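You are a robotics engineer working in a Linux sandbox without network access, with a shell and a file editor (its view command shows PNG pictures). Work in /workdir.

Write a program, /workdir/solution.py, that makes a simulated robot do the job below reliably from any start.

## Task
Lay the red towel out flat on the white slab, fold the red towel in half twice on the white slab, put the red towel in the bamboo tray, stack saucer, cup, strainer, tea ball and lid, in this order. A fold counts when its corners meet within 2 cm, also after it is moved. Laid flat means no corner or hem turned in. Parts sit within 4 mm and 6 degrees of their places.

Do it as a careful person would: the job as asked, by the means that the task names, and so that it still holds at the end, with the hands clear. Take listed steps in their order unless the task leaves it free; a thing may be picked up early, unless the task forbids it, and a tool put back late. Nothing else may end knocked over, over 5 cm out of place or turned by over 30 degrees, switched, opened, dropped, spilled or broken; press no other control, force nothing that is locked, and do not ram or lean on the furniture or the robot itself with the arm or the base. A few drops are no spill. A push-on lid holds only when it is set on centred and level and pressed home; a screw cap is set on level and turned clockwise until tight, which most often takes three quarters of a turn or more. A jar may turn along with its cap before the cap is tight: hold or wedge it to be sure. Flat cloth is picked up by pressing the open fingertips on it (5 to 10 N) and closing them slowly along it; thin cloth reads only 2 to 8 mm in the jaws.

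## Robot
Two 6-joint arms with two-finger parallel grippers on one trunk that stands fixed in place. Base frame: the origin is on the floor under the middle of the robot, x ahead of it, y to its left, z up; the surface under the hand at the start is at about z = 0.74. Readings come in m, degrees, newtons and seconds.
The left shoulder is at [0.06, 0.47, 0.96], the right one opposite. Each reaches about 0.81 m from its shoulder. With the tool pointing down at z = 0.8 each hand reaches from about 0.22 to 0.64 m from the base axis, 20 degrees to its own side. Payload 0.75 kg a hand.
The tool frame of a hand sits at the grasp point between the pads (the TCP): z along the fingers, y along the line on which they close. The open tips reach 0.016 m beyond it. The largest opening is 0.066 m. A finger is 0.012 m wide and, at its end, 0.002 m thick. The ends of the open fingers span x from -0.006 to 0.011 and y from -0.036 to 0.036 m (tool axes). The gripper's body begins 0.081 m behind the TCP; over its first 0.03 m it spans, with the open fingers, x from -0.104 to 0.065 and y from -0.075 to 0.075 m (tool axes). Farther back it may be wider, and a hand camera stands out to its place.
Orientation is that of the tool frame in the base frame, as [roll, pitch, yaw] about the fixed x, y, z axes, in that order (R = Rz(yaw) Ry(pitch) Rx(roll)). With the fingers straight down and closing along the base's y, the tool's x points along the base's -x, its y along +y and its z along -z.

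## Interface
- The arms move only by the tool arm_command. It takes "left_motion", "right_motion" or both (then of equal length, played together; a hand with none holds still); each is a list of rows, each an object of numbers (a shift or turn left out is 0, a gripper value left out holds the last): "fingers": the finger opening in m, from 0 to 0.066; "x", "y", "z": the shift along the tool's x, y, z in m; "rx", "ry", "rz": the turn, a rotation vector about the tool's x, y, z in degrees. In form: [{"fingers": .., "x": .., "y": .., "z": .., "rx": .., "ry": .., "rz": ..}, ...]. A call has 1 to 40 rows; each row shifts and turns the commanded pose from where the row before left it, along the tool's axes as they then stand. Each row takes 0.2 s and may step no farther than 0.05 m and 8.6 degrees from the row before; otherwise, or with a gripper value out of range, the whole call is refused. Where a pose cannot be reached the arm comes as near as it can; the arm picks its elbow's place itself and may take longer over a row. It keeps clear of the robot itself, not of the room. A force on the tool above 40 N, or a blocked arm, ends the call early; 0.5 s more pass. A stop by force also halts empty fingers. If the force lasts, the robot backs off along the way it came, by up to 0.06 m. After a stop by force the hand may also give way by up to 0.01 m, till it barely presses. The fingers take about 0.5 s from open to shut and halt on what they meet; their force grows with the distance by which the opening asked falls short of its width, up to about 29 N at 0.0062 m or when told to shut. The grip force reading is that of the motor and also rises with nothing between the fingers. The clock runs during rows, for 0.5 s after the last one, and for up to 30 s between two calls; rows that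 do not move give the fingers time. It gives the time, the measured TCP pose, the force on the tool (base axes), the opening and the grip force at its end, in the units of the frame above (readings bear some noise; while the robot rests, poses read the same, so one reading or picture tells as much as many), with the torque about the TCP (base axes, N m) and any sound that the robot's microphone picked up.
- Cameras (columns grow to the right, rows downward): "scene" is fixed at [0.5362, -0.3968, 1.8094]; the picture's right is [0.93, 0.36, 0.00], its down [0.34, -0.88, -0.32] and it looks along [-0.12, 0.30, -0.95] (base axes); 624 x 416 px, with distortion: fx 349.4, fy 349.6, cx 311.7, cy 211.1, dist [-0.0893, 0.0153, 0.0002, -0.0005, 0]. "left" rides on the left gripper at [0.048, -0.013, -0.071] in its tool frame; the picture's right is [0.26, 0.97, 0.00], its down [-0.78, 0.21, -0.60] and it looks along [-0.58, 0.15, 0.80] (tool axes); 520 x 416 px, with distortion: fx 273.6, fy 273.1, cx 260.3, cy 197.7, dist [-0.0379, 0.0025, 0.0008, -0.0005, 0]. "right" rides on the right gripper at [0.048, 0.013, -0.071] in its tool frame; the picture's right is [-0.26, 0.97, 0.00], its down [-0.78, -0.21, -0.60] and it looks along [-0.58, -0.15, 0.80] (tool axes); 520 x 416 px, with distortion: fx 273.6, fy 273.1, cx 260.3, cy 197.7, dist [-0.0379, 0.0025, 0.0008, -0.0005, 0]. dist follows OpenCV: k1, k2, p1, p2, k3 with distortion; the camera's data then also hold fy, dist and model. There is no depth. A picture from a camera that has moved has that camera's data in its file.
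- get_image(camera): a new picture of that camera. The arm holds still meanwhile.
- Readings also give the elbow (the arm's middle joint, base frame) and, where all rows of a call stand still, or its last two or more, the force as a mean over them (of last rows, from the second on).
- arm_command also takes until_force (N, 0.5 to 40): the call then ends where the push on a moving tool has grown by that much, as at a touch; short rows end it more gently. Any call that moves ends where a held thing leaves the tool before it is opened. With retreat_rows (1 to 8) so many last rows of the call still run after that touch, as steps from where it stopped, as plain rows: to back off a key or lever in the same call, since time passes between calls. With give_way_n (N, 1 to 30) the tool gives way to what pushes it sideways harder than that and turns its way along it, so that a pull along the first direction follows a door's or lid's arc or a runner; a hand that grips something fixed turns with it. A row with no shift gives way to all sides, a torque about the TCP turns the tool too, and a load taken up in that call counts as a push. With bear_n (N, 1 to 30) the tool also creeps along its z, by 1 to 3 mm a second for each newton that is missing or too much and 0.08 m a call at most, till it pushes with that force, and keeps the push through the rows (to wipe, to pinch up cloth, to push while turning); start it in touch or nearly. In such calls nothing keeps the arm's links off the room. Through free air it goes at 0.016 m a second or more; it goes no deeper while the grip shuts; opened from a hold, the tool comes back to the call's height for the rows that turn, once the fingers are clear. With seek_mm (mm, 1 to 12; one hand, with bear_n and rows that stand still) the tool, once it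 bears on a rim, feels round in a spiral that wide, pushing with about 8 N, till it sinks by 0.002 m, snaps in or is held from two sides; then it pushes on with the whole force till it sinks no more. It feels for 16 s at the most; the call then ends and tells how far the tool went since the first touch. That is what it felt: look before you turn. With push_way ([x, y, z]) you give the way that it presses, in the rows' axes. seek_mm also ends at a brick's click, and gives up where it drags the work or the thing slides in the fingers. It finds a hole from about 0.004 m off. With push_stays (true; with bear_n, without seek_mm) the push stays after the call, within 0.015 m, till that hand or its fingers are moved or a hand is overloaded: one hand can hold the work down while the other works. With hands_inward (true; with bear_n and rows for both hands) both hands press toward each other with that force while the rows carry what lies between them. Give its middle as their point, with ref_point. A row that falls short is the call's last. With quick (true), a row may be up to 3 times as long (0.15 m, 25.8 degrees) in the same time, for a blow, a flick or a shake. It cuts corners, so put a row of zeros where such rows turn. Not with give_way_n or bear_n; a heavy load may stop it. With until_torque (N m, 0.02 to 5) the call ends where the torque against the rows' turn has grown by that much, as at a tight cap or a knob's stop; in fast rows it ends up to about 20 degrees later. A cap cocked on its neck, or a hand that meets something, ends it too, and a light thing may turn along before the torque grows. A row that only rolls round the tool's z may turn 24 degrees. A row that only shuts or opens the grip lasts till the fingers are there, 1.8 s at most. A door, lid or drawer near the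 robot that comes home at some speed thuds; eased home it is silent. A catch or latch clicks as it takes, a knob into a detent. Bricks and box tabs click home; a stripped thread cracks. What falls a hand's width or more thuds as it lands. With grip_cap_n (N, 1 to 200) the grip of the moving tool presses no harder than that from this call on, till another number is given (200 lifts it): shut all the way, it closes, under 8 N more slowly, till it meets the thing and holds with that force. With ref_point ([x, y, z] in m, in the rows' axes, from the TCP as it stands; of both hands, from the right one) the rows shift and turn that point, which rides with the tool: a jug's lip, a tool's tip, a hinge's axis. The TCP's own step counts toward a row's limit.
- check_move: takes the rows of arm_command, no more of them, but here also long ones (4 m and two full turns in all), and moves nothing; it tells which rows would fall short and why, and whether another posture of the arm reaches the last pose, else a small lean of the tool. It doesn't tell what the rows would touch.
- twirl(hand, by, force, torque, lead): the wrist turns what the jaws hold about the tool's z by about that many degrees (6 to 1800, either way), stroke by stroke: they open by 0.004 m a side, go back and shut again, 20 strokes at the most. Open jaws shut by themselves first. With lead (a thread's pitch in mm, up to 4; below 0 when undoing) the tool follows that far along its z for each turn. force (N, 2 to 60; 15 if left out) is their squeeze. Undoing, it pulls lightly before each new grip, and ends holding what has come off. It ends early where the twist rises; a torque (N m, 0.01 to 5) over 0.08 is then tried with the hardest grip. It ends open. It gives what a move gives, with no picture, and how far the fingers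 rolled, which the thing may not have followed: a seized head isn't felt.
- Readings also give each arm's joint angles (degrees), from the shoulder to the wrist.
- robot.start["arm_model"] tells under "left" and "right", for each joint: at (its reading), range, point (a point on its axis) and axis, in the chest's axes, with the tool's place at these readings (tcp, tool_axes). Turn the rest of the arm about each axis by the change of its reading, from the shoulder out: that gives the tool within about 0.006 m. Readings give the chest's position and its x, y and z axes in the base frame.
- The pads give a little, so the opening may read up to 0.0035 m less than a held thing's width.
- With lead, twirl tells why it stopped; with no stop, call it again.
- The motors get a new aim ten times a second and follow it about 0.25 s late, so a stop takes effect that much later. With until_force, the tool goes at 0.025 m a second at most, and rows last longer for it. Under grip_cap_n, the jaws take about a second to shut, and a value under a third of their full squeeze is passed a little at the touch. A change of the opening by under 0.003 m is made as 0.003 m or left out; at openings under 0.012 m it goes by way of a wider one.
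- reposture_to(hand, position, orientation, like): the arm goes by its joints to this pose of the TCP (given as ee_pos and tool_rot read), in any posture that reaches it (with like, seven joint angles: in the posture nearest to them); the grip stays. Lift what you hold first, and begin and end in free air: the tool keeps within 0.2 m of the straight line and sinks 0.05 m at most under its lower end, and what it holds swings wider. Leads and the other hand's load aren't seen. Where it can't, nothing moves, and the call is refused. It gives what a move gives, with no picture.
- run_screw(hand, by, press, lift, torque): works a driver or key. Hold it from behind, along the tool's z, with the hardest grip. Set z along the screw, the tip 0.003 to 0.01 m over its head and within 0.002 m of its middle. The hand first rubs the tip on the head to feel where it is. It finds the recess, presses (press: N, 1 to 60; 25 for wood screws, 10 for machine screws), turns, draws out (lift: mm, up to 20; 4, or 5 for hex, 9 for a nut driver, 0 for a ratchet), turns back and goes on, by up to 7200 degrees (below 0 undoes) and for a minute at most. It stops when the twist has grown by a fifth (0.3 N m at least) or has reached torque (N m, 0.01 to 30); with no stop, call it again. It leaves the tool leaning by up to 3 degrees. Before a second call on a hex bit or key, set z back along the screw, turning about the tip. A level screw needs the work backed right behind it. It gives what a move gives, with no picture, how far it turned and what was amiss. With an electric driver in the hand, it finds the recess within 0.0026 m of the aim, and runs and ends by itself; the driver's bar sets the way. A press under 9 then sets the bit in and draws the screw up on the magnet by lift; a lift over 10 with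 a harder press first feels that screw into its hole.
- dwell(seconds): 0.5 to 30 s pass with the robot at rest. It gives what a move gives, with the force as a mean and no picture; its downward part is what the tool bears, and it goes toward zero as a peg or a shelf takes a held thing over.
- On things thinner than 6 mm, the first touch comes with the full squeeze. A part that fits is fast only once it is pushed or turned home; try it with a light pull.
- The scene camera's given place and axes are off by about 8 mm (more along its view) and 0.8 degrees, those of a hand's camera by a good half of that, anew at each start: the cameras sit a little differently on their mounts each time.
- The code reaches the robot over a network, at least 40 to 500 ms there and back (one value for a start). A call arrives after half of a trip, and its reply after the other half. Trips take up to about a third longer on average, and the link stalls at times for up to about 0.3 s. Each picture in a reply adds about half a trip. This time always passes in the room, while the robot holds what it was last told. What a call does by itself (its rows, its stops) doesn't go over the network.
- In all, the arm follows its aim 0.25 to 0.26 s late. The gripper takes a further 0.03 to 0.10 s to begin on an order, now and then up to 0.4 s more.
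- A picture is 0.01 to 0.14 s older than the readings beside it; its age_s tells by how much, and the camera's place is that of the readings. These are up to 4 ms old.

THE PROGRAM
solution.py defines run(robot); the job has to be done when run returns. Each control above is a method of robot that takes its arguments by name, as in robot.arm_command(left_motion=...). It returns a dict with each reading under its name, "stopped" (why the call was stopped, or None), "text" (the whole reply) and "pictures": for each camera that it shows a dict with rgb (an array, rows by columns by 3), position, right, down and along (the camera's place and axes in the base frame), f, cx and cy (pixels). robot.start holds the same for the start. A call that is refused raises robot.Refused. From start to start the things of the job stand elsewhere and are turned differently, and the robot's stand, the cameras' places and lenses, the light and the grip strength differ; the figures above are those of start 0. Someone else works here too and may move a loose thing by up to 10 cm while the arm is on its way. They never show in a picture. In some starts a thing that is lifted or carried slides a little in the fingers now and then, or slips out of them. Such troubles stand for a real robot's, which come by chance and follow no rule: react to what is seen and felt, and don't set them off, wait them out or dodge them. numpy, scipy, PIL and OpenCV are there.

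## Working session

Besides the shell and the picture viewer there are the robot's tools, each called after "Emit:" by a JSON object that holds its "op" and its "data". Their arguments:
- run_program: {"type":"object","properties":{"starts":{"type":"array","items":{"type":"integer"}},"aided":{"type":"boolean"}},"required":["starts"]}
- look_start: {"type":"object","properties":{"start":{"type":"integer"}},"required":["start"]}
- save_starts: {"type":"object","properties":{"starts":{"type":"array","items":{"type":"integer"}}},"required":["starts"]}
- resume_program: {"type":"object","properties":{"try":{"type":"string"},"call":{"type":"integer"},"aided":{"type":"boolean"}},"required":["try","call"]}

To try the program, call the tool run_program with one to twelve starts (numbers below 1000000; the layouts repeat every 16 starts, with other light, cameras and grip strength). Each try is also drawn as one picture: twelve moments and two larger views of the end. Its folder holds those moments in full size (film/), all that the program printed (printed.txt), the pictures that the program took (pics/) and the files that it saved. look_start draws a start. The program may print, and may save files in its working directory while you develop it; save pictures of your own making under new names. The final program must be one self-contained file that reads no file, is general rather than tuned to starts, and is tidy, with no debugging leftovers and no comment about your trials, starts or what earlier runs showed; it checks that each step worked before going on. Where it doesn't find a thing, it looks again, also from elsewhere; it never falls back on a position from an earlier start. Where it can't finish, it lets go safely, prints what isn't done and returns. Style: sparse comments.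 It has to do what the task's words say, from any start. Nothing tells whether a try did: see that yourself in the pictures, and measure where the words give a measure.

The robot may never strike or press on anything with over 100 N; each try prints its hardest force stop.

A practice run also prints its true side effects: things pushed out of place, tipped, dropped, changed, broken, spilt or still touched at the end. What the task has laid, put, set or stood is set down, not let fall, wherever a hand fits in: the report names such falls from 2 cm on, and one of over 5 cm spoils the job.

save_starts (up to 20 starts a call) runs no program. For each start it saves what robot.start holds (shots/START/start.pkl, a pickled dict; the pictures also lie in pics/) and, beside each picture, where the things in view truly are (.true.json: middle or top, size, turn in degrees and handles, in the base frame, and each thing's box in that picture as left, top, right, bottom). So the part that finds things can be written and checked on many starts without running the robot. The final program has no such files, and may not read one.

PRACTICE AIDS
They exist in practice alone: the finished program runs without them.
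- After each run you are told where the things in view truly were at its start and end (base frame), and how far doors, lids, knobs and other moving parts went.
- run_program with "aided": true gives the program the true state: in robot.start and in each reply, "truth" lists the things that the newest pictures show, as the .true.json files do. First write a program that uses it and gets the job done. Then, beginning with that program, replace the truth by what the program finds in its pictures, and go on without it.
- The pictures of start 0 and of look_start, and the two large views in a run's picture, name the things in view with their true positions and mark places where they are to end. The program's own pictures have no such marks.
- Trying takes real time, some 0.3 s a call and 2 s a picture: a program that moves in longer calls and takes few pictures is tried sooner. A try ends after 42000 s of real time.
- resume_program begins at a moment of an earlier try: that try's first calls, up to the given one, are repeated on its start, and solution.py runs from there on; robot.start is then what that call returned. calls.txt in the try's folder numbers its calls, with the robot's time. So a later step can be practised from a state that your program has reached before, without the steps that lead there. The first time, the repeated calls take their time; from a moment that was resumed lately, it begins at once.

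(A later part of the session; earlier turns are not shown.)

```bash
cd /workdir && cat src/cam.py src/calib.py src/cloth.py
```

```text
# ---------------------------------------------------------------- cameras

class View:
    """A picture with the place and axes that its camera really had."""

    def __init__(self, picture, hand=None):
        self.rgb, self.hand = picture['rgb'], hand
        self.K = np.array([[picture['f'], 0, picture['cx']], [0, picture.get('fy', picture['f']), picture['cy']], [0, 0, 1.0]])
        self.lens = np.array(picture.get('dist', np.zeros(5)), float)
        u, _, v = np.linalg.svd(np.array([picture['right'], picture['down'], picture['along']], float).T)
        self.p, self.R = np.array(picture['position'], float), u @ v
        self.f = self.K[0, 0]

    def pixels(self, points):
        c = (np.asarray(points, float) - self.p) @ self.R
        depth = np.where(c[..., 2] > 1e-3, c[..., 2], np.nan)
        x, y = c[..., 0] / depth, c[..., 1] / depth
        k1, k2, p1, p2, k3 = self.lens
        r = x * x + y * y
        r = np.where(r < 2.5, r, np.nan)
        s = 1 + r * (k1 + r * (k2 + r * k3))
        u, v = x * s + 2 * p1 * x * y + p2 * (r + 2 * x * x), y * s + p1 * (r + 2 * y * y) + 2 * p2 * x * y
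        return np.nan_to_num(np.stack([u * self.K[0, 0] + self.K[0, 2], v * self.K[1, 1] + self.K[1, 2]], -1), nan=-1e4)

    def sights(self, pixels):
        """Lines of sight in the camera's own axes."""
        pixels = np.asarray(pixels, float).reshape(-1, 1, 2)
        if not len(pixels):
            return np.zeros((0, 3))
        stop = (cv2.TERM_CRITERIA_COUNT, 20, 0)
        flat = cv2.undistortPointsIter(pixels, self.K, self.lens, None, None, stop).reshape(-1, 2)
        return np.c_[flat, np.ones(len(flat))]

    def on_plane(self, pixels, z):
        rays = self.sights(pixels) @ self.R.T
        return self.p + rays * ((z - self.p[2]) / np.minimum(rays[:, 2], -1e-3))[:, None]

    def within(self, pixels, margin=2):
        h, w = self.rgb.shape[:2]
        return np.all((pixels >= margin) & (pixels <= np.array([w, h]) - 1 - margin), -1)


def sample(image, pixels):
    pixels = np.asarray(pixels, float)
    if image.ndim == 3:
        return np.stack([sample(image[..., k], pixels) for k in range(image.shape[2])], -1)
    return ndimage.map_coordinates(image, [pixels[..., 1], pixels[..., 0]], order=1, mode='nearest')


def edge_points(image, least):
    """Sub-pixel edge points of a smooth one-channel image, with normals toward the brighter side."""
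    gx, gy = cv2.Sobel(image, cv2.CV_32F, 1, 0) / 8, cv2.Sobel(image, cv2.CV_32F, 0, 1) / 8
    size = np.hypot(gx, gy)
    ys, xs = np.nonzero(size[4:-4, 4:-4] > least)
    ys, xs = ys + 4, xs + 4
    points, mid = np.c_[xs, ys].astype(float), size[ys, xs]
    normals = np.c_[gx[ys, xs], gy[ys, xs]] / mid[:, None]
    back, front = sample(size, points - normals), sample(size, points + normals)
    crest = (mid >= back) & (mid > front)
    shift = 0.5 * (back - front) / np.minimum(back - 2 * mid + front, -1e-6)
    return (points + shift[:, None] * normals)[crest], normals[crest]


def bamboo(rgb):
    r, g, b = np.moveaxis(rgb, -1, 0)
    return (g - b > 1.02 * (r - g)) & (g - b > 0.15 * g) & (r > 0.98 * g) & (r > 0.3)


def slab_edges(view):
    """Points where white borders on wood, and the normals toward the white."""
    rgb = cv2.GaussianBlur(view.rgb.astype(np.float32), (0, 0), 1.0) + 1
    points, normals = edge_points(np.ascontiguousarray(rgb[..., 2]), 7)
    white, wood = sample(rgb, points + 3.5 * normals), sample(rgb, points - 3.5 * normals)
    r, g, b = (wood / white).T
    keep = (white[:, 2] > 100) & (white[:, 0] < 1.3 * white[:, 2]) & (wood[:, 0] > 55)
    keep &= (r > 1.3 * b) & (r < 2.6 * b) & (r > 1.15 * g) & (r < 1.7 * g) & (g > 1.1 * b)
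    for way in (3.5, 6, 9, 13, 18):
        keep &= ~bamboo(sample(rgb, points - way * normals) / white)
    return points[keep], normals[keep]


def rectangle(centre, yaw, size, z):
    """Corners, counter-clockwise from the near right one."""
    signs = np.array([[-1, -1], [1, -1], [1, 1], [-1, 1]]) * np.asarray(size) / 2
    return at(centre, z) + np.c_[signs, np.zeros(4)] @ about_z(yaw).T


def find_slab(view, z):
    """Rough centre and yaw of the slab: its edge points vote for them."""
    points, normals = slab_edges(view)
    spots = view.on_plane(points, z)[:, :2]
    along = view.on_plane(points + normals[:, ::-1] * [1, -1], z)[:, :2] - spots
    inward = view.on_plane(points + normals, z)[:, :2] - spots
    across = along[:, ::-1] * [1, -1] / np.linalg.norm(along, axis=1)[:, None]
    across *= np.sign(np.sum(across * inward, 1))[:, None]
    grid = np.stack(np.meshgrid(np.arange(0.2, 0.8, 0.008), np.arange(-0.4, 0.4, 0.008)), -1).reshape(-1, 2)
    best = (0, None, 0)
    for yaw in np.radians(np.arange(-20, 21, 2)):
        axes, votes = about_z(yaw)[:2, :2], np.zeros(len(grid))
        local, facing, centres = spots @ axes, across @ axes, grid @ axes
        for k in (0, 1):
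            for sign in (-1, 1):
                own = local[facing[:, k] * -sign > 0.95][::2]
                near = np.abs(own[:, k] - centres[:, k, None] - sign * SLAB[k] / 2) < 0.008
                near &= np.abs(own[:, 1 - k] - centres[:, 1 - k, None]) < SLAB[1 - k] / 2
                votes += np.sqrt(near.sum(1))
        if votes.max() > best[0]:
            best = (votes.max(), grid[votes.argmax()], yaw)
    return best[1:] if best[0] > 10 else None


def off_line(p, R, sights, a, b):
    """Angle by which each sight misses the line from a to b, and the line's normal in the picture."""
    normal = R.T @ np.cross(b - p, a - p)
    normal /= np.hypot(normal[0], normal[1])
    return sights @ normal, normal[:2]


def robust_fit(misses, z, scale, rounds=2):
    """Gauss-Newton on misses(z) with outliers played down; z is in units of its prior spread."""
    for _ in range(rounds):
        r = misses(z)
        J = np.array([(misses(z + 1e-3 * e) - r) / 1e-3 for e in np.eye(len(z))]).T
        w = 1 / (scale ** 2 + r ** 2)
        z = z - np.linalg.solve(J.T @ (J * w[:, None]) + np.eye(len(z)), J.T @ (w * r) + z)
    return z


def some(indices, most):
    return indices[np.linspace(0, len(indices) - 1, min(len(indices), most)).astype(int)]


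def finger_lines():
    """Outline of the open fingers' ends in tool axes, as the hand camera sees it."""
    lines = [((14.0, 14.7, -14.0), (7.9, 1.9, 16.0)), ((8.35, 0, 15.8), (-2.2, 0, 15.9)), ((-2.2, 0, 15.9), (-11.9, 2.7, -14.0))]
    return [[(np.array(p) / 1000 + [0, OPEN / 2, 0]) * [1, side, 1] for p in line[::side]] for side in (-1, 1) for line in lines]


def calibrate(rig, scene, shots):
    """Fits joint offsets, camera mounts and the slab's place to the slab's edges and the fingers' outline."""
    found = find_slab(scene, rig.table)
    if found is None:
        raise Trouble('the white slab was not found')
    arm = np.r_[0.015, 0.008, 0.008, 0.035, 0.02, 0.05, [0.007] * 3, [0.006] * 3, 0.3, [0.003] * 3]
    prior = np.r_[0.03, 0.03, 0.03, 0.01, 0.0005, 0.0005, [0.01] * 3, [0.015] * 3, 0.3, arm, arm]
    own = {rig.left: slice(13, 29), rig.right: slice(29, 45)}
    mounts, outlines = {}, {}
    for h in rig.hands:
        view, q = next((v, q) for v, q in shots if v.hand is h)
        _, _, tcp, R = h.links(q)
        mounts[h] = (R.T @ (view.p - tcp), R.T @ view.R)
        backdrop = np.max([v.rgb.max(2) for v, _ in shots if v.hand is h], 0).astype(np.float32)
        points, normals = edge_points(cv2.GaussianBlur(backdrop, (0, 0), 1.0), 15)
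        outlines[h] = (view, view.sights(points), -normals)
    sources = [(v, q, (v, v.sights(e[0]), e[1])) for v, q in [(scene, None)] + shots for e in [slab_edges(v)]]

    def mount(x, h):
        return mounts[h][0] + x[own[h]][6:9], turned(x[own[h]][9:12]) @ mounts[h][1]

    def corners(x):
        return rectangle(found[0] + x[:2], found[1] + x[2], SLAB + x[4:6], rig.table + x[3])

    def cases(x):
        """Camera place and axes, the edge shift of its optics, the lines it sees and its edge points."""
        c = corners(x)
        sides = list(zip(c, np.roll(c, -1, 0)))
        for view, q, edges in sources:
            if q is None:
                yield view.p + x[6:9], turned(x[9:12]) @ view.R, x[12], sides, edges
            else:
                y, (p, R) = x[own[view.hand]], mount(x, view.hand)
                _, _, tcp, Rt = view.hand.links(q + y[:6])
                yield tcp + y[13:] + Rt @ p, Rt @ R, y[12], sides, edges
        for h in rig.hands:
            yield *mount(x, h), 0.0, FINGER, outlines[h]

    z = np.zeros(len(prior))
    for gate, scale in ((45, 10), (25, 5), (12, 2), (5, 1), (2.5, 0.6), (1.5, 0.5)):
        picks = []
        for k, (p, R, _, lines, (view, sights, normals)) in enumerate(cases(z * prior)):
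            picks.append([])
            for j, (a, b) in enumerate(lines):
                miss, normal = off_line(p, R, sights, a, b)
                rays = sights @ R.T
                across = np.cross(rays, np.cross(b - a, a - p))
                along = (across @ (p - a)) / (across @ (b - a) + 1e-12)
                fits = np.nonzero((np.abs(miss) * view.f < gate) & (normals @ normal > 0.95) & (along > 0.04) & (along < 0.96))[0]
                if len(fits) >= 8 and (k < len(sources) or gate < 20):
                    picks[-1].append((j, sights[some(fits, 20 if k < len(sources) else 8)]))

        def misses(z):
            return np.concatenate([off_line(p, R, sights, *lines[j])[0] * edges[0].f - shift
                                   for (p, R, shift, lines, edges), pick in zip(cases(z * prior), picks) for j, sights in pick])

        z = robust_fit(misses, z, scale)
    x, left = z * prior, misses(z)
    for h in rig.hands:
        seen = sum(len(pick) for (v, _, _), pick in zip(sources, picks) if v.hand is h)
        if seen < 10 or np.median(np.abs(left)) > 0.5:
            raise Trouble('the cameras could not be matched to the slab')
    for h in rig.hands:
        h.offset, h.shift, h.mount = x[own[h]][:6], x[own[h]][13:], mount(x, h)
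    for h in (None, *rig.hands):
        views = [v for v, _, _ in sources if v.hand is h]
        whites = [sample(v.rgb.astype(np.float32), points + 5 * normals) for v in views for points, normals in [slab_edges(v)]]
        rig.white[h] = np.median(np.concatenate(whites), 0)
    for h in rig.hands:
        dark = np.max([v.rgb.max(2) for v, _ in shots if v.hand is h], 0) < 0.5 * rig.white[h].max()
        parts = ndimage.label(dark)[0]
        h.fingers = ndimage.binary_dilation(ndimage.binary_fill_holes(np.isin(parts, parts[-1]) & dark), iterations=4)
    rig.scene = (scene.p + x[6:9], turned(x[9:12]) @ scene.R)
    scene.p, scene.R = rig.scene
    rig.slab, rig.slab_yaw = corners(x).mean(0), found[1] + x[2]
    rig.table = rig.slab[2]
    rig.report = (x, left, [len(p) for p in picks]) #D


FINGER = finger_lines()
SURVEY = [(0.26, 0.22, 1.08, -20, 0), (0.52, 0.24, 1.02, -125, 0), (0.33, 0.17, 0.93, -45, 0),
          (0.36, 0.30, 1.03, -50, -18), (0.42, 0.15, 1.0, -80, 25), (0.27, 0.20, 1.0, 15, 0)]


def park(rig, hands=None):
    goals = {h: ([0.27, 0.5 * h.side, 1.03], tool(0), OPEN) for h in hands or rig.hands}
    if any(np.linalg.norm(h.tip - goal[0]) > 0.03 for h, goal in goals.items()):
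        rig.go(goals)


def survey(rig):
    park(rig)
    scene, shots = rig.look(), []
    for x, y, z, yaw, tilt in SURVEY:
        rig.go({h: ([x, y * h.side, z], tool(yaw * h.side, tilt)) for h in rig.hands}, rest=1)
        shots += [(rig.look(h), h.q) for h in rig.hands]
    calibrate(rig, scene, shots)
    return scene, shots


# ---------------------------------------------------------------- seeing the towel

LONG, SHORT = 0.39, 0.27


def redness(rgb):
    r, g, b = np.moveaxis(rgb, -1, 0)
    return (r - g - 1.35 * np.maximum(g - b, 0)) / (r + 0.08)


class Top:
    """What a view shows of a level square, as seen from above: rows run along x, columns along y."""

    def __init__(self, view, centre, half, step):
        self.view, self.step, self.origin = view, step, np.asarray(centre, float) - [half, half, 0]
        n = int(2 * half / step)
        pixels = view.pixels(self.places(np.stack(np.meshgrid(np.arange(n), np.arange(n)), -1))).astype(np.float32)
        self.rgb = cv2.remap(view.rgb, pixels, None, cv2.INTER_LINEAR).astype(np.float32) / view.white
        self.seen = cv2.remap(view.clear, pixels, None, cv2.INTER_NEAREST) > 0

    @cached_property
    def open(self):
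        return self.shaped(self.seen, cv2.MORPH_ERODE, 0.008)

    @cached_property
    def red(self):
        return redness(self.rgb)

    @cached_property
    def cloth(self):
        pink = self.shaped((self.red > 0.075) & (self.rgb[..., 0] - self.rgb[..., 1] > 0.03) & self.seen, cv2.MORPH_OPEN, 0.002)
        red = self.shaped(pink & (self.red > 0.3), cv2.MORPH_OPEN, 0.004)
        return ndimage.binary_fill_holes(ndimage.binary_propagation(red, mask=self.shaped(pink, cv2.MORPH_CLOSE, 0.012)))

    @cached_property
    def points(self):
        return self.places(np.argwhere(self.cloth)[:, ::-1])

    @cached_property
    def rim(self):
        """Points of the cloth's outline where it is in plain view, and the ways into the cloth from them."""
        pieces = [np.zeros((2, 0, 3))]
        for line in self.outlines():
            inward = np.cross(UP, np.roll(line, -5, 0) - np.roll(line, 5, 0)) / 0.01
            pieces.append(np.array([line, inward])[:, self.value(self.open, line) > 0.99])
        return np.concatenate(pieces, 1)

    def shaped(self, mask, how, width):
        n = int(width / self.step) | 1
        disc = cv2.getStructuringElement(cv2.MORPH_ELLIPSE, (n, n))
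        return cv2.morphologyEx(mask.astype(np.uint8), how, disc, borderType=cv2.BORDER_CONSTANT, borderValue=0) > 0

    def places(self, pixels):
        pixels = np.asarray(pixels, float)
        return self.origin + self.step * np.stack([pixels[..., 1], pixels[..., 0], 0 * pixels[..., 0]], -1)

    def pixels(self, places):
        return (np.asarray(places, float) - self.origin)[..., 1::-1] / self.step

    def value(self, image, places):
        return sample(image.astype(np.float32), self.pixels(places))

    def outlines(self):
        """Of each piece of cloth, counter-clockwise, a point a millimetre."""
        for line in cv2.findContours(self.cloth.astype(np.uint8), cv2.RETR_EXTERNAL, cv2.CHAIN_APPROX_NONE)[0]:
            if cv2.contourArea(line) * self.step ** 2 > 5e-4:
                line = self.places(ndimage.gaussian_filter1d(line[:, 0].astype(float), 0.8, axis=0, mode='wrap'))
                line = np.r_[line, line[:1]]
                way = np.r_[0, np.cumsum(np.linalg.norm(np.diff(line, axis=0), axis=1))]
                yield np.array([np.interp(np.arange(0, way[-1], 0.001), way, k) for k in line.T]).T

    def grain(self, places):
        """Heading of the stripes there, up to a quarter turn, and how clear it is."""
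        smooth = cv2.GaussianBlur(self.red, (0, 0), 0.0008 / self.step)
        slope = self.value(cv2.Sobel(smooth, -1, 0, 1), places) + 1j * self.value(cv2.Sobel(smooth, -1, 1, 0), places)
        total = np.sum(slope ** 4 / (np.abs(slope) ** 2 + 1e-9))
        return np.degrees(np.angle(total)) / 4, abs(total) / (np.sum(np.abs(slope) ** 2) + 1e-9)


def angles_of(line, span):
    """The inner angle at each point of an outline, between the points that many before and after it."""
    ahead, behind = np.roll(line, -span, 0) - line, np.roll(line, span, 0) - line
    return np.degrees(np.arctan2(np.cross(ahead, behind)[:, 2], np.sum(ahead * behind, 1))) % 360


def straight(points):
    """Middle and direction of the line through the points, and how far they stray from it."""
    middle = points.mean(0)
    way = np.linalg.svd(points - middle)[2][0]
    way *= np.sign(way @ (points[-1] - points[0]))
    return middle, way, float(np.sqrt(np.mean(np.cross(points - middle, way)[:, 2] ** 2)))


class Corner:
    """Where two straight edges of the outline meet. flaw is under 1 for a corner of the towel; ear is how much of its tip is missing."""

    def __init__(self, top, line, k):
        legs = [line[(k + s * np.arange(16, 46)) % len(line)] for s in (1, -1)]
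        legs = [leg[top.value(top.open, leg) > 0.99] for leg in legs]
        self.flaw, self.point = np.inf, line[k]
        if min(map(len, legs)) < 12:
            return
        (p, a, bent_a), (q, b, bent_b) = map(straight, legs)
        self.point = p + a * np.cross(q - p, b)[2] / (np.cross(a, b)[2] + 1e-9)
        self.edges, self.inward = (a, b), unit(a + b)
        self.ear = float(np.linalg.norm(line - self.point, axis=1).min())
        steps = np.arange(0.008, 0.05, 0.001)
        inside = self.point + steps[:, None, None] * a + steps[:, None] * b
        grain, clear = top.grain(inside[top.value(top.cloth & top.open, inside) > 0.99])
        self.flaws = np.array([abs(np.degrees(np.arccos(np.clip(a @ b, -1, 1))) - 90) / 20, max(bent_a, bent_b) / 0.002, self.ear / 0.022,
                               abs(wrap(grain - heading(self.inward) - 45, 90)) / 14, (1 - clear) / 0.7])
        self.flaw = float(self.flaws.max() + 0.1 * self.flaws.sum()) / 1.3


def find_corners(top):
    found = []
    for line in top.outlines():
        angle = angles_of(line, 28)
        peaks = (angle < 135) & (angle == ndimage.minimum_filter1d(angle, 35, mode='wrap')) & (top.value(top.open, line) > 0.99)
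        found += [Corner(top, line, k) for k in np.nonzero(peaks)[0]]
    return sorted((c for c in found if c.flaw < 3), key=lambda c: c.flaw)


def box_of(top):
    """Corners of the least rectangle round the cloth, counter-clockwise."""
    box = np.array([at(p, top.origin[2]) for p in cv2.boxPoints(cv2.minAreaRect(top.points[:, :2].astype(np.float32)))])
    return box if np.cross(box[1] - box[0], box[2] - box[1])[2] > 0 else box[::-1]


class Sheet:
    """The cloth as a four-cornered shape of this size (across, along the heading about yaw).

    Corners run counter-clockwise from the far left one, and each side follows its corner.
    lack is what each side falls short of its length, waist the same through the middle (along, across)."""

    def __init__(self, top, size=(LONG, SHORT), yaw=0.0):
        line, box = max(top.outlines(), key=len), box_of(top)
        self.share = len(top.points) * top.step ** 2 / np.prod(size)
        self.yaw = yaw + wrap(heading(box[1] - box[0]) - yaw, 90)
        ends = [int(np.argmax(line @ direction(self.yaw + turn))) for turn in (45, 135, 225, 315)]
        sides = [np.roll(line, -a, 0)[:(b - a) % len(line) + 1] - line[a] for a, b in zip(ends, np.roll(ends, -1))]
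        self.corners, self.angles = line[ends], ndimage.minimum_filter1d(angles_of(line, 20), 9, mode='wrap')[ends]
        self.lack = np.tile(size[::-1], 2) - [np.linalg.norm(side[-1]) for side in sides]
        self.dents = np.array([np.abs(np.cross(side, unit(side[-1]))[:, 2]).max() for side in sides])
        self.lines = [straight(start + side[len(side) // 6:len(side) - len(side) // 6])[:2] for start, side in zip(self.corners, sides)]
        self.waist = [size[1 - k] - abs((self.lines[1 - k][0] - self.lines[3 - k][0]) @ direction(self.yaw + 90 * k)) for k in (0, 1)]
        k = int(size[0] > size[1])
        self.yaw = yaw + wrap(heading(self.lines[k][1] - self.lines[k + 2][1]) - yaw, 90)
        self.middle = at(sum((self.lines[1 - k][0] + self.lines[3 - k][0]) @ way / 2 * way for k in (0, 1) for way in [direction(self.yaw + 90 * k)]), line[0, 2])
        print('   sheet %.3f yaw %.0f' % (self.share, self.yaw), self.angles.round(), (self.lack * 1000).round(), (self.dents * 1000).round(), (np.array(self.waist) * 1000).round()) #D


def fit_corner(top, guess, yaw, side, reach=0.1):
    """The right angle near guess at the left (side 1) or right end of an edge from which the cloth lies toward about yaw.

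    Gives its point, that heading, and how much of its legs is seen."""
    spots = top.rim[0] - guess
    steps = np.arange(-0.06, 0.06, 0.001)
    best = (0.0, guess, yaw)
    for a in yaw + np.arange(-26, 27, 2):
        axes = np.array([direction(a), direction(a - 90 * side)])
        s, t = (spots @ axes.T).T
        ds, dt = s - steps[:, None], t - steps[:, None]
        near = [np.clip(1 - np.abs(d) / 0.003, 0, 1) for d in (ds, dt)]
        rear, flank = near[0] @ between(dt, 0, reach).T, between(ds, 0, 0.045) @ near[1].T
        beyond = between(ds, -0.03, -0.004) @ between(dt, -0.02, 0.04).T + between(ds, -0.004, 0.03) @ between(dt, -0.02, -0.004).T
        score = np.sqrt(rear * flank) - 0.5 * beyond
        i, j = np.unravel_index(score.argmax(), score.shape)
        if score[i, j] > best[0]:
            best = (score[i, j], at(guess + np.array([steps[i], steps[j]]) @ axes, guess[2]), a)
    return best[1], best[2], best[0]


def between(values, low, high):
    return ((values > low) & (values < high)).astype(float)


def edge_between(left, right):
    """Middle, heading into the cloth and width."""
    return (left + right) / 2, heading(left - right) - 90, dist(left, right)


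def crowd(values, reach):
    """How many of the values gather at most about one place within reach of zero, and that place."""
    steps = np.arange(-reach, reach, 0.0005)
    score = np.clip(1 - np.abs(values - steps[:, None]) / 0.004, 0, 1).sum(1)
    return score.max(), steps[score.argmax()]


def fit_end(tops, ends, reach):
    """The left and right corner of an edge within reach of these ends, from the pieces that the views show, or None."""
    middle, yaw, width = edge_between(*ends)
    rim, inward = np.concatenate([top.rim for top in tops], 1)
    rim = rim - middle
    rear = rim[(inward @ direction(yaw) > 0.85) & (np.abs(rim @ direction(yaw + 90)) < width / 2 + reach)]
    yaw += max(np.linspace(-300, 300, 61) * reach, key=lambda a: crowd(rear @ direction(yaw + a), reach)[0] - 0.02 * abs(a) / reach)
    ahead, left = direction(yaw), direction(yaw + 90)
    seen, way = crowd(rear @ ahead, reach)
    if seen < 30:
        return None
    flanks = [rim[(side * inward @ left < -0.85) & (np.abs(rim @ ahead - way) < reach + 0.005)] @ left - side * width / 2 for side in (1, -1)]
    counts, offsets = np.transpose([crowd(flank, reach) for flank in flanks])
    weights = np.clip(counts - 5, 0, 20)
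    aside, found = weights @ offsets / max(weights.sum(), 4), []
    for side in (1, -1):
        seen, more = crowd(rear[side * (rear @ left - aside) > width / 2 - 0.06] @ ahead - way, 0.008)
        found.append(middle + (way + more * (seen > 15)) * ahead + (aside + side * width / 2) * left)
    return found
```

```bash
cd /workdir && cat src/towel.py src/tray.py src/dev.py
```

```text
# ---------------------------------------------------------------- handling the towel

BITE = 0.022        # how far inside a corner the fingers close


def holds(h):
    return 0.0007 < h.gap < 0.016


def other(rig, h):
    return rig.right if h is rig.left else rig.left


def nearer_hand(rig, p):
    return min(rig.hands, key=lambda h: dist(h.shoulder, p))


def nearest_x(rig):
    return max(rig.slab[0] - 0.2, 0.245)


def has_room(rig, points):
    """Whether a hand there keeps clear of the robot's stand and the tea things."""
    return (points[..., 0] > nearest_x(rig) - 0.015) & (points[..., 1] < rig.border - 0.03)


def carry(h, p, tilt=0.0, yaw=None):
    p = np.array(p, float)
    return p, h.lean(p, yaw, tilt)


def draw(rig, path, **options):
    """Moves hands that hold the towel through these poses. Raises Slip if one loses it."""
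    for _ in range(3):
        played = rig.go({h: [poses[h] for poses in path] for h in path[0]}, **options)
        if not all(holds(h) for h in path[0]):
            print('   SLIP', [(h.gap, h.tip) for h in path[0]]) #D
            raise Slip
        if played:
            break
        path = path[int(np.argmin([sum(np.linalg.norm(h.tip - poses[h][0]) for h in poses) for poses in path])):]


def overview(rig):
    top = Top(rig.look(), rig.slab + [0, -0.1, 0.001], 0.56, 0.002)
    if not top.cloth.any():
        raise Trouble('the towel was not found')
    return top


def stand_back(rig):
    """An overview with the hands out of the way. Notes how far the tea things reach onto the slab."""
    park(rig)
    top = overview(rig)
    dark = (top.rgb[..., 0] < 0.6) & top.seen & ~top.shaped(top.cloth, cv2.MORPH_DILATE, 0.012)
    slab = cv2.fillConvexPoly(np.zeros(dark.shape, np.uint8), top.pixels(rectangle(rig.slab, rig.slab_yaw, SLAB, 0)).astype(np.int32), 1)
    patches, count = ndimage.label(top.shaped(dark & (slab > 0), cv2.MORPH_OPEN, 0.014))
    spans = [top.places(np.argwhere(patches == k + 1)[:, ::-1])[:, 1] - rig.slab[1] for k in range(count)]
    rig.border = rig.slab[1] + max(min([0.24] + [y.min() for y in spans if y.max() > 0.235]), 0.12)
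    return top


def facing(h, p, distance=0.12):
    """A pose from which the open fingers point at p."""
    tools = [tool(h.bearing(p), tilt) for tilt in sorted(range(-40, 60, 2), key=abs)]
    R = next((R for R in tools if h.reaches(p - distance * R[:, 2], R, 4)), None)
    if R is None:
        raise Slip
    return p - distance * R[:, 2], R, OPEN


def hover(rig, spots):
    """A close view of each hand's spot."""
    rig.go({h: facing(h, at(p, rig.table)) for h, p in spots.items()})
    return {h: Top(rig.look(h), at(p, rig.table + 0.001), 0.15, 0.001) for h, p in spots.items()}


def pinch(rig, poses, force=1.0):
    """Gathers the cloth with the fingertips on the table, and eases off to shut them."""
    rig.go({h: [(p + 0.05 * UP, R, OPEN), (p + 0.012 * UP, R)] for h, (p, R) in poses.items()})
    rig.settle(poses, 0.002)
    rig.go({h: (p - 0.002 * UP, R) for h, (p, R) in poses.items()}, step=0.005, free=False)
    down = {h: h.aim for h in poses}
    e1 = {h: h.tip - poses[h][0] for h in poses} #D
    for _ in range(3):
        rows = int(max(h.gap for h in poses) / 0.009) + 1
        if rig.send({h: [(h.pushing(down[h], -force * UP), w) for w in [None, *np.linspace(h.gap, 0.014, rows + 1)[1:]]] for h in poses}, free=False):
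            break
    for _ in range(3):
        if rig.send({h: [(down[h], 0)] * 2 for h in poses}, free=False):
            break
    for h in poses: print('  pinch', h.name, poses[h][0][:2], 'tilt %.0f' % np.degrees(np.arccos(-poses[h][1][2, 2])), 'down', (e1[h] * 1000).round(1), 'shut', ((h.tip - poses[h][0]) * 1000).round(1), 'gap', h.gap, 't', rig.last['clock']) #D
    return all(holds(h) for h in poses)


def let_go(rig, hands):
    rig.go({h: [(None, None, max(h.gap, 0.012)), (None, None, max(h.gap, 0.024)), (h.tip + 0.05 * UP,),
                (*carry(h, at(h.tip, max(h.tip[2] + 0.05, rig.table + 0.12))), OPEN)] for h in hands}, step=0.02)


def put_down(rig):
    """Draws what the hands hold down onto the table and lets go."""
    holding = [h for h in rig.hands if holds(h)]
    for hands in [h for h in rig.hands if h not in holding], holding:
        if hands and hands is holding and hands[0].tip[2] > rig.table + 0.04:
            middle = np.mean([h.tip for h in hands], 0)
            end = at([0.3 if middle[0] > 0.42 else 0.5, 0.06 * sum(h.side for h in hands) - 0.02], rig.table + 0.03)
            rig.go({h: (h.tip + end - middle,) for h in hands}, step=0.02, free=False)
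        if hands:
            rig.fingers(hands, 0.03)
            rig.go({h: (at(h.tip, max(h.tip[2], rig.table + 0.14)),) for h in hands})
            park(rig, hands)


def see_corner(rig, h, guess, yaw, side):
    point, inward, legs = fit_corner(Top(rig.look(h), at(guess, rig.table + 0.002), 0.13, 0.0008), guess, yaw, side)
    print('    corner', h.name, (point * 1000).round()[:2], 'yaw %.0f legs %.0f' % (inward, legs), from_corner(rig, point)) #D
    return point


def see_edge(rig, h, guess, yaw, height=0.002):
    """How far from guess the cloth's outline lies toward the heading yaw."""
    rim = Top(rig.look(h), at(guess, rig.table + height), 0.13, 0.0008).rim[0] - guess
    out, aside = rim @ direction(yaw), rim @ direction(yaw + 90)
    out = out[(np.abs(out) < 0.028) & (np.abs(aside) < 0.025)]
    if len(out) < 12:
        raise Slip
    return float(np.median(out))


def slide(rig, start, goal, spots):
    """Moves the towel from start to goal (centre, heading) under fingertips pressed on each hand's spot (ahead, left)."""
    def poses(share, height):
        centre, yaw = (a + share * (b - a) for a, b in zip(start, goal))
        places = {h: at(centre + ahead * direction(yaw) + left * direction(yaw + 90), rig.table + height) for h, (ahead, left) in spots.items()}
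        return {h: (*carry(h, p, 0, yaw - (start[1] + goal[1]) / 2 - 45 * h.side), 0.03) for h, p in places.items()}

    for height in (0.08, 0.015):
        rig.go(poses(0, height))
    rig.go(poses(0, -0.004), step=0.006, free=False)
    rig.go({h: [poses(share, -0.004)[h] for share in (0.33, 0.67, 1)] for h in spots}, step=0.01, free=False)
    rig.go(poses(1, 0.06), step=0.015)


def pull(rig, sheet, shift):
    """Draws the spread towel along the table by its leading side. Gives it as it lies then."""
    centre, spot = sheet.corners.mean(0), unit(at(shift, 0)) * [0.09, 0.15, 0]
    slide(rig, (centre, 0.0), (centre + shift + 0.008 * unit(shift), 0.0), {nearer_hand(rig, centre + spot + shift): spot[:2]})
    return Sheet(stand_back(rig))


# ---------------------------------------------------------------- the tray

TRAY, WALL = (0.26, 0.2), 0.007


def find_box(top, mask, size):
    """Centre and heading of the rectangle of this size that mask fills best, and how well (1 at most)."""
    n = len(mask)
    inner = tuple(int(round(s / top.step)) | 1 for s in size[::-1])
    outer = tuple(s + 2 * int(0.012 / top.step) for s in inner)
    best = (-1.0, None, 0.0)
    for steps in (np.arange(-88.0, 90, 4), np.arange(-3, 3.1, 0.5)):
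        for yaw in best[2] + steps:
            M = cv2.getRotationMatrix2D((n / 2, n / 2), -yaw, 1)
            level = cv2.warpAffine(mask.astype(np.float32), M, (n, n))
            a, b = (cv2.boxFilter(level, -1, k, normalize=False, borderType=cv2.BORDER_CONSTANT) for k in (inner, outer))
            score = a / np.prod(inner) - 0.5 * (b - a) / (np.prod(outer) - np.prod(inner))
            if score.max() > best[0]:
                spot = np.argwhere(score > score.max() - 0.005).mean(0)
                best = (score.max(), top.places(cv2.invertAffineTransform(M) @ [spot[1], spot[0], 1]), yaw)
    return best[1], wrap(best[2], 180), best[0]


def tray_in(view, around):
    top = Top(view, around + 0.018 * UP, 0.4, 0.003)
    wood = top.seen & bamboo(cv2.GaussianBlur(top.rgb, (0, 0), 1))
    filled = ndimage.binary_fill_holes(top.shaped(wood | top.cloth, cv2.MORPH_CLOSE, 0.012))
    filled &= ndimage.distance_transform_edt(~top.shaped(wood, cv2.MORPH_OPEN, 0.009)) * top.step < 0.09
    centre, yaw, fit = find_box(top, np.where(top.seen, filled * (1 - 0.3 * top.cloth), 0.4), TRAY)
    print('   tray', centre, yaw, round(fit, 2)) #D
    return (at(centre, around[2]), yaw) if fit > 0.55 else None


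def find_tray(rig):
    """Centre of the tray and heading of its long side."""
    h, beside = rig.right, rig.slab - [0, 0.38, 0]
    rough = tray_in(rig.look(), beside)
    spots = [rough[0] if rough else beside, beside + [0.1, -0.12, 0], beside + [0, 0.15, 0]]
    for _ in range(6):
        spot = spots.pop(0)
        rig.go({h: (*carry(h, spot + [-0.08, 0, 0.33], 0, 0), OPEN)}, rest=1)
        found = tray_in(rig.look(h), spot)
        if found and dist(found[0], spot) < 0.04:
            return found
        spots = [found[0]] + spots if found else spots + [spot]
    raise Trouble('the tray was not found')


def slide_tray(rig, goal, within):
    """Draws the tray by the middle of its right rim to goal (centre, heading). Gives where it took it from."""
    h, first = rig.right, None
    for _ in range(5):
        now = find_tray(rig)
        if dist(now[0], goal[0]) < within and abs(now[1] - goal[1]) < 6:
            return first or now
        (p, R), (p2, R2) = [(c - (TRAY[1] - WALL) / 2 * direction(yaw + 90) + 0.011 * UP, tool(yaw)) for c, yaw in (now, goal)]
        rig.go({h: [(p + 0.1 * UP, R, 0.036), (p + 0.03 * UP,)]})
        rig.settle([h], 0.003)
        rig.go({h: (p,)}, step=0.012, free=False)
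        rig.fingers([h], 0)
        if 0.003 < h.gap < 0.012:
            first = first or now
            rig.go({h: (p2 + 0.002 * UP, R2)}, step=0.02, turn=4, free=False)
        rig.fingers([h], 0.024)
        rig.go({h: (h.goal[0] + 0.1 * UP,)})
    raise Trouble('the tray could not be moved')

import pickle
np.set_printoptions(precision=4, suppress=True, linewidth=200)
LOG, MOVES = [], []
def truth(rig, name='red towel', reply=None):
    for t in (reply or rig.last).get('truth') or []:
        if t['name'] == name: return t
import sys
_look = Rig.look
def look(self, hand=None, tag=None):
    if tag is None:
        f, names = sys._getframe(1), []
        while f and len(names) < 8:
            if not f.f_code.co_name.startswith('<'): names.append(f.f_code.co_name)
            f = f.f_back
        tag = next(n for n in names if n not in ('overview', 'stand_back', 'hover', 'see_end', 'look_past'))
    else: names = ['']
    v = _look(self, hand); LOG[-1].update(p=v.p, R=v.R, tag=tag, table=self.table)
    if names[0] == 'overview': tell(self, '%s #%d' % (tag, len(LOG) - 1))
    return v
Rig.look = look
def picture(self, cam):
    self.seen = self.robot.get_image(camera=cam); pic = self.seen['pictures'][cam]
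    LOG.append(dict(tag='', cam=cam, pic=dict(pic, rgb=cv2.imencode('.jpg', pic['rgb'], [cv2.IMWRITE_JPEG_QUALITY, 93, cv2.IMWRITE_JPEG_SAMPLING_FACTOR, cv2.IMWRITE_JPEG_SAMPLING_FACTOR_444])[1]), truth=self.seen.get('truth'), q={h.name: h.q.copy() for h in self.hands}, gap={h.name: h.gap for h in self.hands}, off={h.name: h.offset.copy() for h in self.hands}, clock=self.last['clock'], call=len(MOVES)))
    return pic
Rig.picture = picture
_send = Rig.send
def send(self, tracks, **o):
    n = len(next(iter(tracks.values())))
    least = min(space(*(h.balls(*h.forward((tracks[h][k][0] if h in tracks else h.q) + h.offset), (tracks[h][k][1] if h in tracks else None) or h.gap) for h in self.hands)) for k in range(n - 1, -1, -2))
    if least < 0.012: print('!! hands %.0f mm apart' % (least * 1000), self.last['clock'])
    ok = _send(self, tracks, **o)
    MOVES.append({h.name: dict(aim=h.aim.copy(), goal=h.goal[0], order=h.order.copy(), q=h.q.copy(), F=h.force.copy(), gap=h.gap, moved=h in tracks, tip=h.tip) for h in self.hands} | dict(ok=ok, stopped=self.last['stopped'], clock=self.last['clock'], text=self.last['text'], n=len(next(iter(tracks.values()))), o=o))
    if not ok and not o.get('until_force') and 'held thing' not in str(self.last['stopped']): print('!! call not played', self.last['clock'], self.last['stopped'], [l for l in self.last['text'].split('\n') if 'short' in l])
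    return ok
Rig.send = send
def state(rig, tag, h=None):
    s = '%-8s t=%.0f ' % (tag, rig.last['clock'])
    for k in ([h] if h else rig.hands):
        s += '%s %s gap %.4f F %s | ' % (k.name[0], k.tip, k.gap, k.force)
    print(s)
def towel(rig, tag, show=True):
    rig.look(None, tag)
    t = truth(rig, reply=rig.seen)
    if t and show: print('  towel', tag, t['own_corners'], t['lies_open'], t['top_z'], {k: v for k, v in t.items() if k not in ('name', 'centre', 'corners', 'own_corners', 'lies_open', 'top_z', 'box')} or '')
    return t
def save(**extra):
    pickle.dump(dict(pics=LOG, moves=MOVES, **extra), open('log.pkl', 'wb'))

def mine(rig, p):
    s = np.array(truth(rig, 'white slab', rig.start0)['top'])
    return (np.array(p) - s) @ about_z(rig.slab_yaw).T + rig.slab
def corners_now(rig, tag, show=True):
    t = towel(rig, tag, False); c = mine(rig, t['own_corners'])
    if show: print('  towel', tag, (c * 1000).round().astype(int).tolist(), t['lies_open'], t['top_z'])
    return c
def keep(rig):
    return dict(border=rig.border, table=rig.table, slab=rig.slab, slab_yaw=rig.slab_yaw, scene=rig.scene, hands={h.name: (h.offset, h.shift, h.mount, h.fingers) for h in rig.hands},
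                white={h.name if h else 'scene': w for h, w in rig.white.items()})
def resume(rig, run):
    if len(run) == 3:
        import glob
        key = lambda st: np.round(st['pictures']['scene']['position'] if 'scene' in st.get('pictures', {}) else rig.robot.get_image(camera='scene')['pictures']['scene']['position'], 4).tolist()
        me = key({})
        run = next(d.split('/')[-2] for d in glob.glob(f'/workdir/runs/{run}_start*/log.pkl') if key(pickle.load(open(d, 'rb'))['start0']) == me)
    S = pickle.load(open(f'/workdir/runs/{run}/log.pkl', 'rb'))
    rig.start0 = S.get('start0', S['start']); S = S['state']
    rig.table, rig.slab, rig.slab_yaw, rig.scene = S['table'], S['slab'], S['slab_yaw'], S['scene']
    rig.white = {None: S['white']['scene']}; rig.border = S.get('border') or rig.slab[1] + 0.24
    for h in rig.hands:
        h.offset, h.shift, h.mount, h.fingers = S['hands'][h.name]; rig.white[h] = S['white'][h.name]

def run(robot):
    dog = threading.Timer(float(open('/workdir/dog.txt').read()), lambda: (save(start=robot.start, start0=rig.start0, state=keep(rig)), os._exit(3))); dog.daemon = True; dog.start()
    rig = Rig(robot); rig.start0 = robot.start
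    try: job(rig)
    except Trouble as e: print('TROUBLE', e)
    finally: save(start=robot.start, start0=rig.start0, state=keep(rig))

def variant():
    lines = open('/workdir/variant.txt').read().strip().split('\n')
    open('/workdir/variant.txt', 'w').write('\n'.join(lines[1:]) + '\n')
    print('VARIANT', lines[0]); return eval(lines[0])
def spreadof(rig, tag):
    t = towel(rig, tag, False); c = mine(rig, t['own_corners'])
    d = max(dist(a, b) for a in c for b in c)
    print('  %s spread %.0f' % (tag, d * 1000), ((c - at(c.mean(0), rig.table)) * 1000).round().astype(int).tolist(), 'at', c.mean(0)[:2].round(3), t['lies_open'], t['top_z'])
    return c, mine(rig, t['corners'])
def press_open(rig, hands, to=0.064, force=3):
    down = {h: h.aim for h in hands}
    rig.send({h: [(h.pushing(-force * UP), o) for o in np.linspace(0, to, int(to / 0.008) + 1)] for h in hands}, free=False)
    for h in hands: h.aim = down[h]
    rig.go({h: (h.goal[0] + 0.05 * UP,) for h in hands}, step=0.015)
def audit(rig, path, gap=0.01):
    L, R = rig.hands
    print('  audit', [('' if all(h.reaches(*p[h][:2], 1) for h in p) else 'X', round(space(*(h.balls(*p[h][:2], gap) for h in rig.hands)) * 1000),
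          round(min((b[0][:, 2] - b[1])[:14].min() - rig.table for b in (h.balls(*p[h][:2], gap) for h in rig.hands)) * 1000)) for p in path])
    return path
def true_tray(rig):
    rig.look(None, 'tray'); t = truth(rig, 'towel tray', rig.seen)
    return at(mine(rig, t['top']), rig.table), wrap(t['yaw'] + 90 + np.degrees(rig.slab_yaw), 180)
def off_truth(rig, part, foot, axis):
    t = truth(rig, {'saucer': 'green saucer', 'cup': 'green tea cup', 'strainer': 'tea strainer', 'tea ball': 'pressed tea ball', 'lid': 'green cup lid'}[part.name], rig.seen)
    return '' if not t else 'T%s t%d' % (((foot + axis * part.height / 2 - mine(rig, t['centre'])) * 1000).round(1), t['tilt'])
def tea_report(rig):
    T = {t['name']: t for d in LOG for t in d['truth'] or []}
    c = [np.array(T[n]['centre']) for n in ('green saucer', 'green tea cup', 'tea strainer', 'pressed tea ball', 'green cup lid')]
    print('TEA', [('%.1f' % (dist(c[a], c[b]) * 1000), '%.0f' % ((c[a][2] - c[b][2]) * 1000)) for a, b in ((1, 0), (2, 1), (3, 2), (4, 2))], rig.last['clock'])
import builtins, io
_out = open('mine.txt', 'w')
def print(*a, **k):
    builtins.print(*a, **k, file=_out); _out.flush()
    if str(a[0]).startswith(('TEA', 'TROUBLE', 'RESULT')): builtins.print(*a, **k)
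def tell(rig, tag):
    t = truth(rig, reply=rig.seen)
    if t: print('  [%s t=%.0f]' % (tag, rig.last['clock']), ((mine(rig, t['own_corners']) - rig.table * UP) * 1000).round().astype(int).tolist(), 'open', t['lies_open'], 'top', t['top_z'])
    return t

def from_corner(rig, p):
    t = truth(rig, reply=rig.seen)
    if not t: return ''
    d = np.linalg.norm(mine(rig, t['own_corners']) - p, axis=1); return 'T c%d %.0f' % (d.argmin(), d.min() * 1000)
def held_corners(rig):
    if not rig.robot.start.get('truth'): return ''
    rig.look(None, 'taut'); return [from_corner(rig, h.tip) for h in rig.hands]
import threading, os
def layers(rig, tag, origin, yaw, fresh=True):
    if not rig.robot.start.get('truth') and not rig.seen.get('truth'): return
    if fresh: rig.look(None, tag)
    t = truth(rig, reply=rig.seen)
    if not t: return print('  ', tag, 'hidden')
    c = mine(rig, t['own_corners']); A = np.array([direction(yaw), direction(yaw + 90), UP]).T
    f = lambda p: ((p - at(origin, rig.table)) @ A * 1000).round().astype(int).tolist()
    d = lambda a, b: round(np.linalg.norm(c[a] - c[b]) * 1000)
    print(tag, 't=%.0f' % rig.last['clock'], 'pairs', d(0, 1), d(2, 3), 'cross', d(0, 3), d(1, 2), 'all', max(d(a, b) for a in range(4) for b in range(4)), f(c), *(['hands', f(rig.left.tip), f(rig.right.tip), rig.left.gap, rig.right.gap] if fresh else []))
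def close_look(rig, tag, middle, yaw, width):
    spots = {h: at(middle + 0.015 * direction(yaw) + h.side * max(width / 2, 0.1) * direction(yaw + 90), rig.table + 0.09) for h in rig.hands}
    rig.go({h: (h.goal[0], h.ease(h.goal[0], tool(yaw)), OPEN) for h in rig.hands}, turn=7)
    rig.go({h: (p, h.ease(p, tool(yaw)), OPEN) for h, p in spots.items()}, rest=1)
    for h in rig.hands: rig.look(h, tag)
def pile(rig, tag, yaw, fresh=True):
    if not rig.robot.start.get('truth') and not rig.seen.get('truth'): return
    if fresh: rig.look(None, tag)
    t = truth(rig, reply=rig.seen)
    if t:
        c = mine(rig, t['own_corners']); layers(rig, tag, c.mean(0), yaw, False); print('      at', (c.mean(0)[:2] * 1000).round(), 'top', t['top_z'], 'gap', rig.right.gap)
def lowest(rig, h):
    t = truth(rig, reply=rig.seen)
    return t and 'T %.3f' % (h.tip[2] - mine(rig, t['own_corners'])[:, 2].min())
def peek(rig, sheet, tag):
    L, R = rig.hands; c = sheet.corners; inn = lambda p: at(p + 0.015 * unit(c.mean(0) - p), rig.table)
    for spots in {'half': [{L: c[1], R: c[2]}], 'packet': [{L: c[1], R: c[2]}], 'intray': [{R: c[1]}, {R: c[2]}]}[tag]:
        for t in (10, 40)[:1 + (tag != 'half')]:
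            ps = {h: tool(-90 * h.side if tag != 'intray' else 0, t) for h in spots}
            rig.go({h: (inn(p) - (0.1 if t < 20 else 0.06) * ps[h][:, 2] + (0.02 if t < 20 else 0) * ps[h][:, 0], ps[h], OPEN) for h, p in spots.items()}, rest=1)
            for h in spots: rig.look(h, tag)
    if tag != 'half': rig.go({h: (h.tip + 0.08 * UP,) for h in spots}); park(rig, [L])
```

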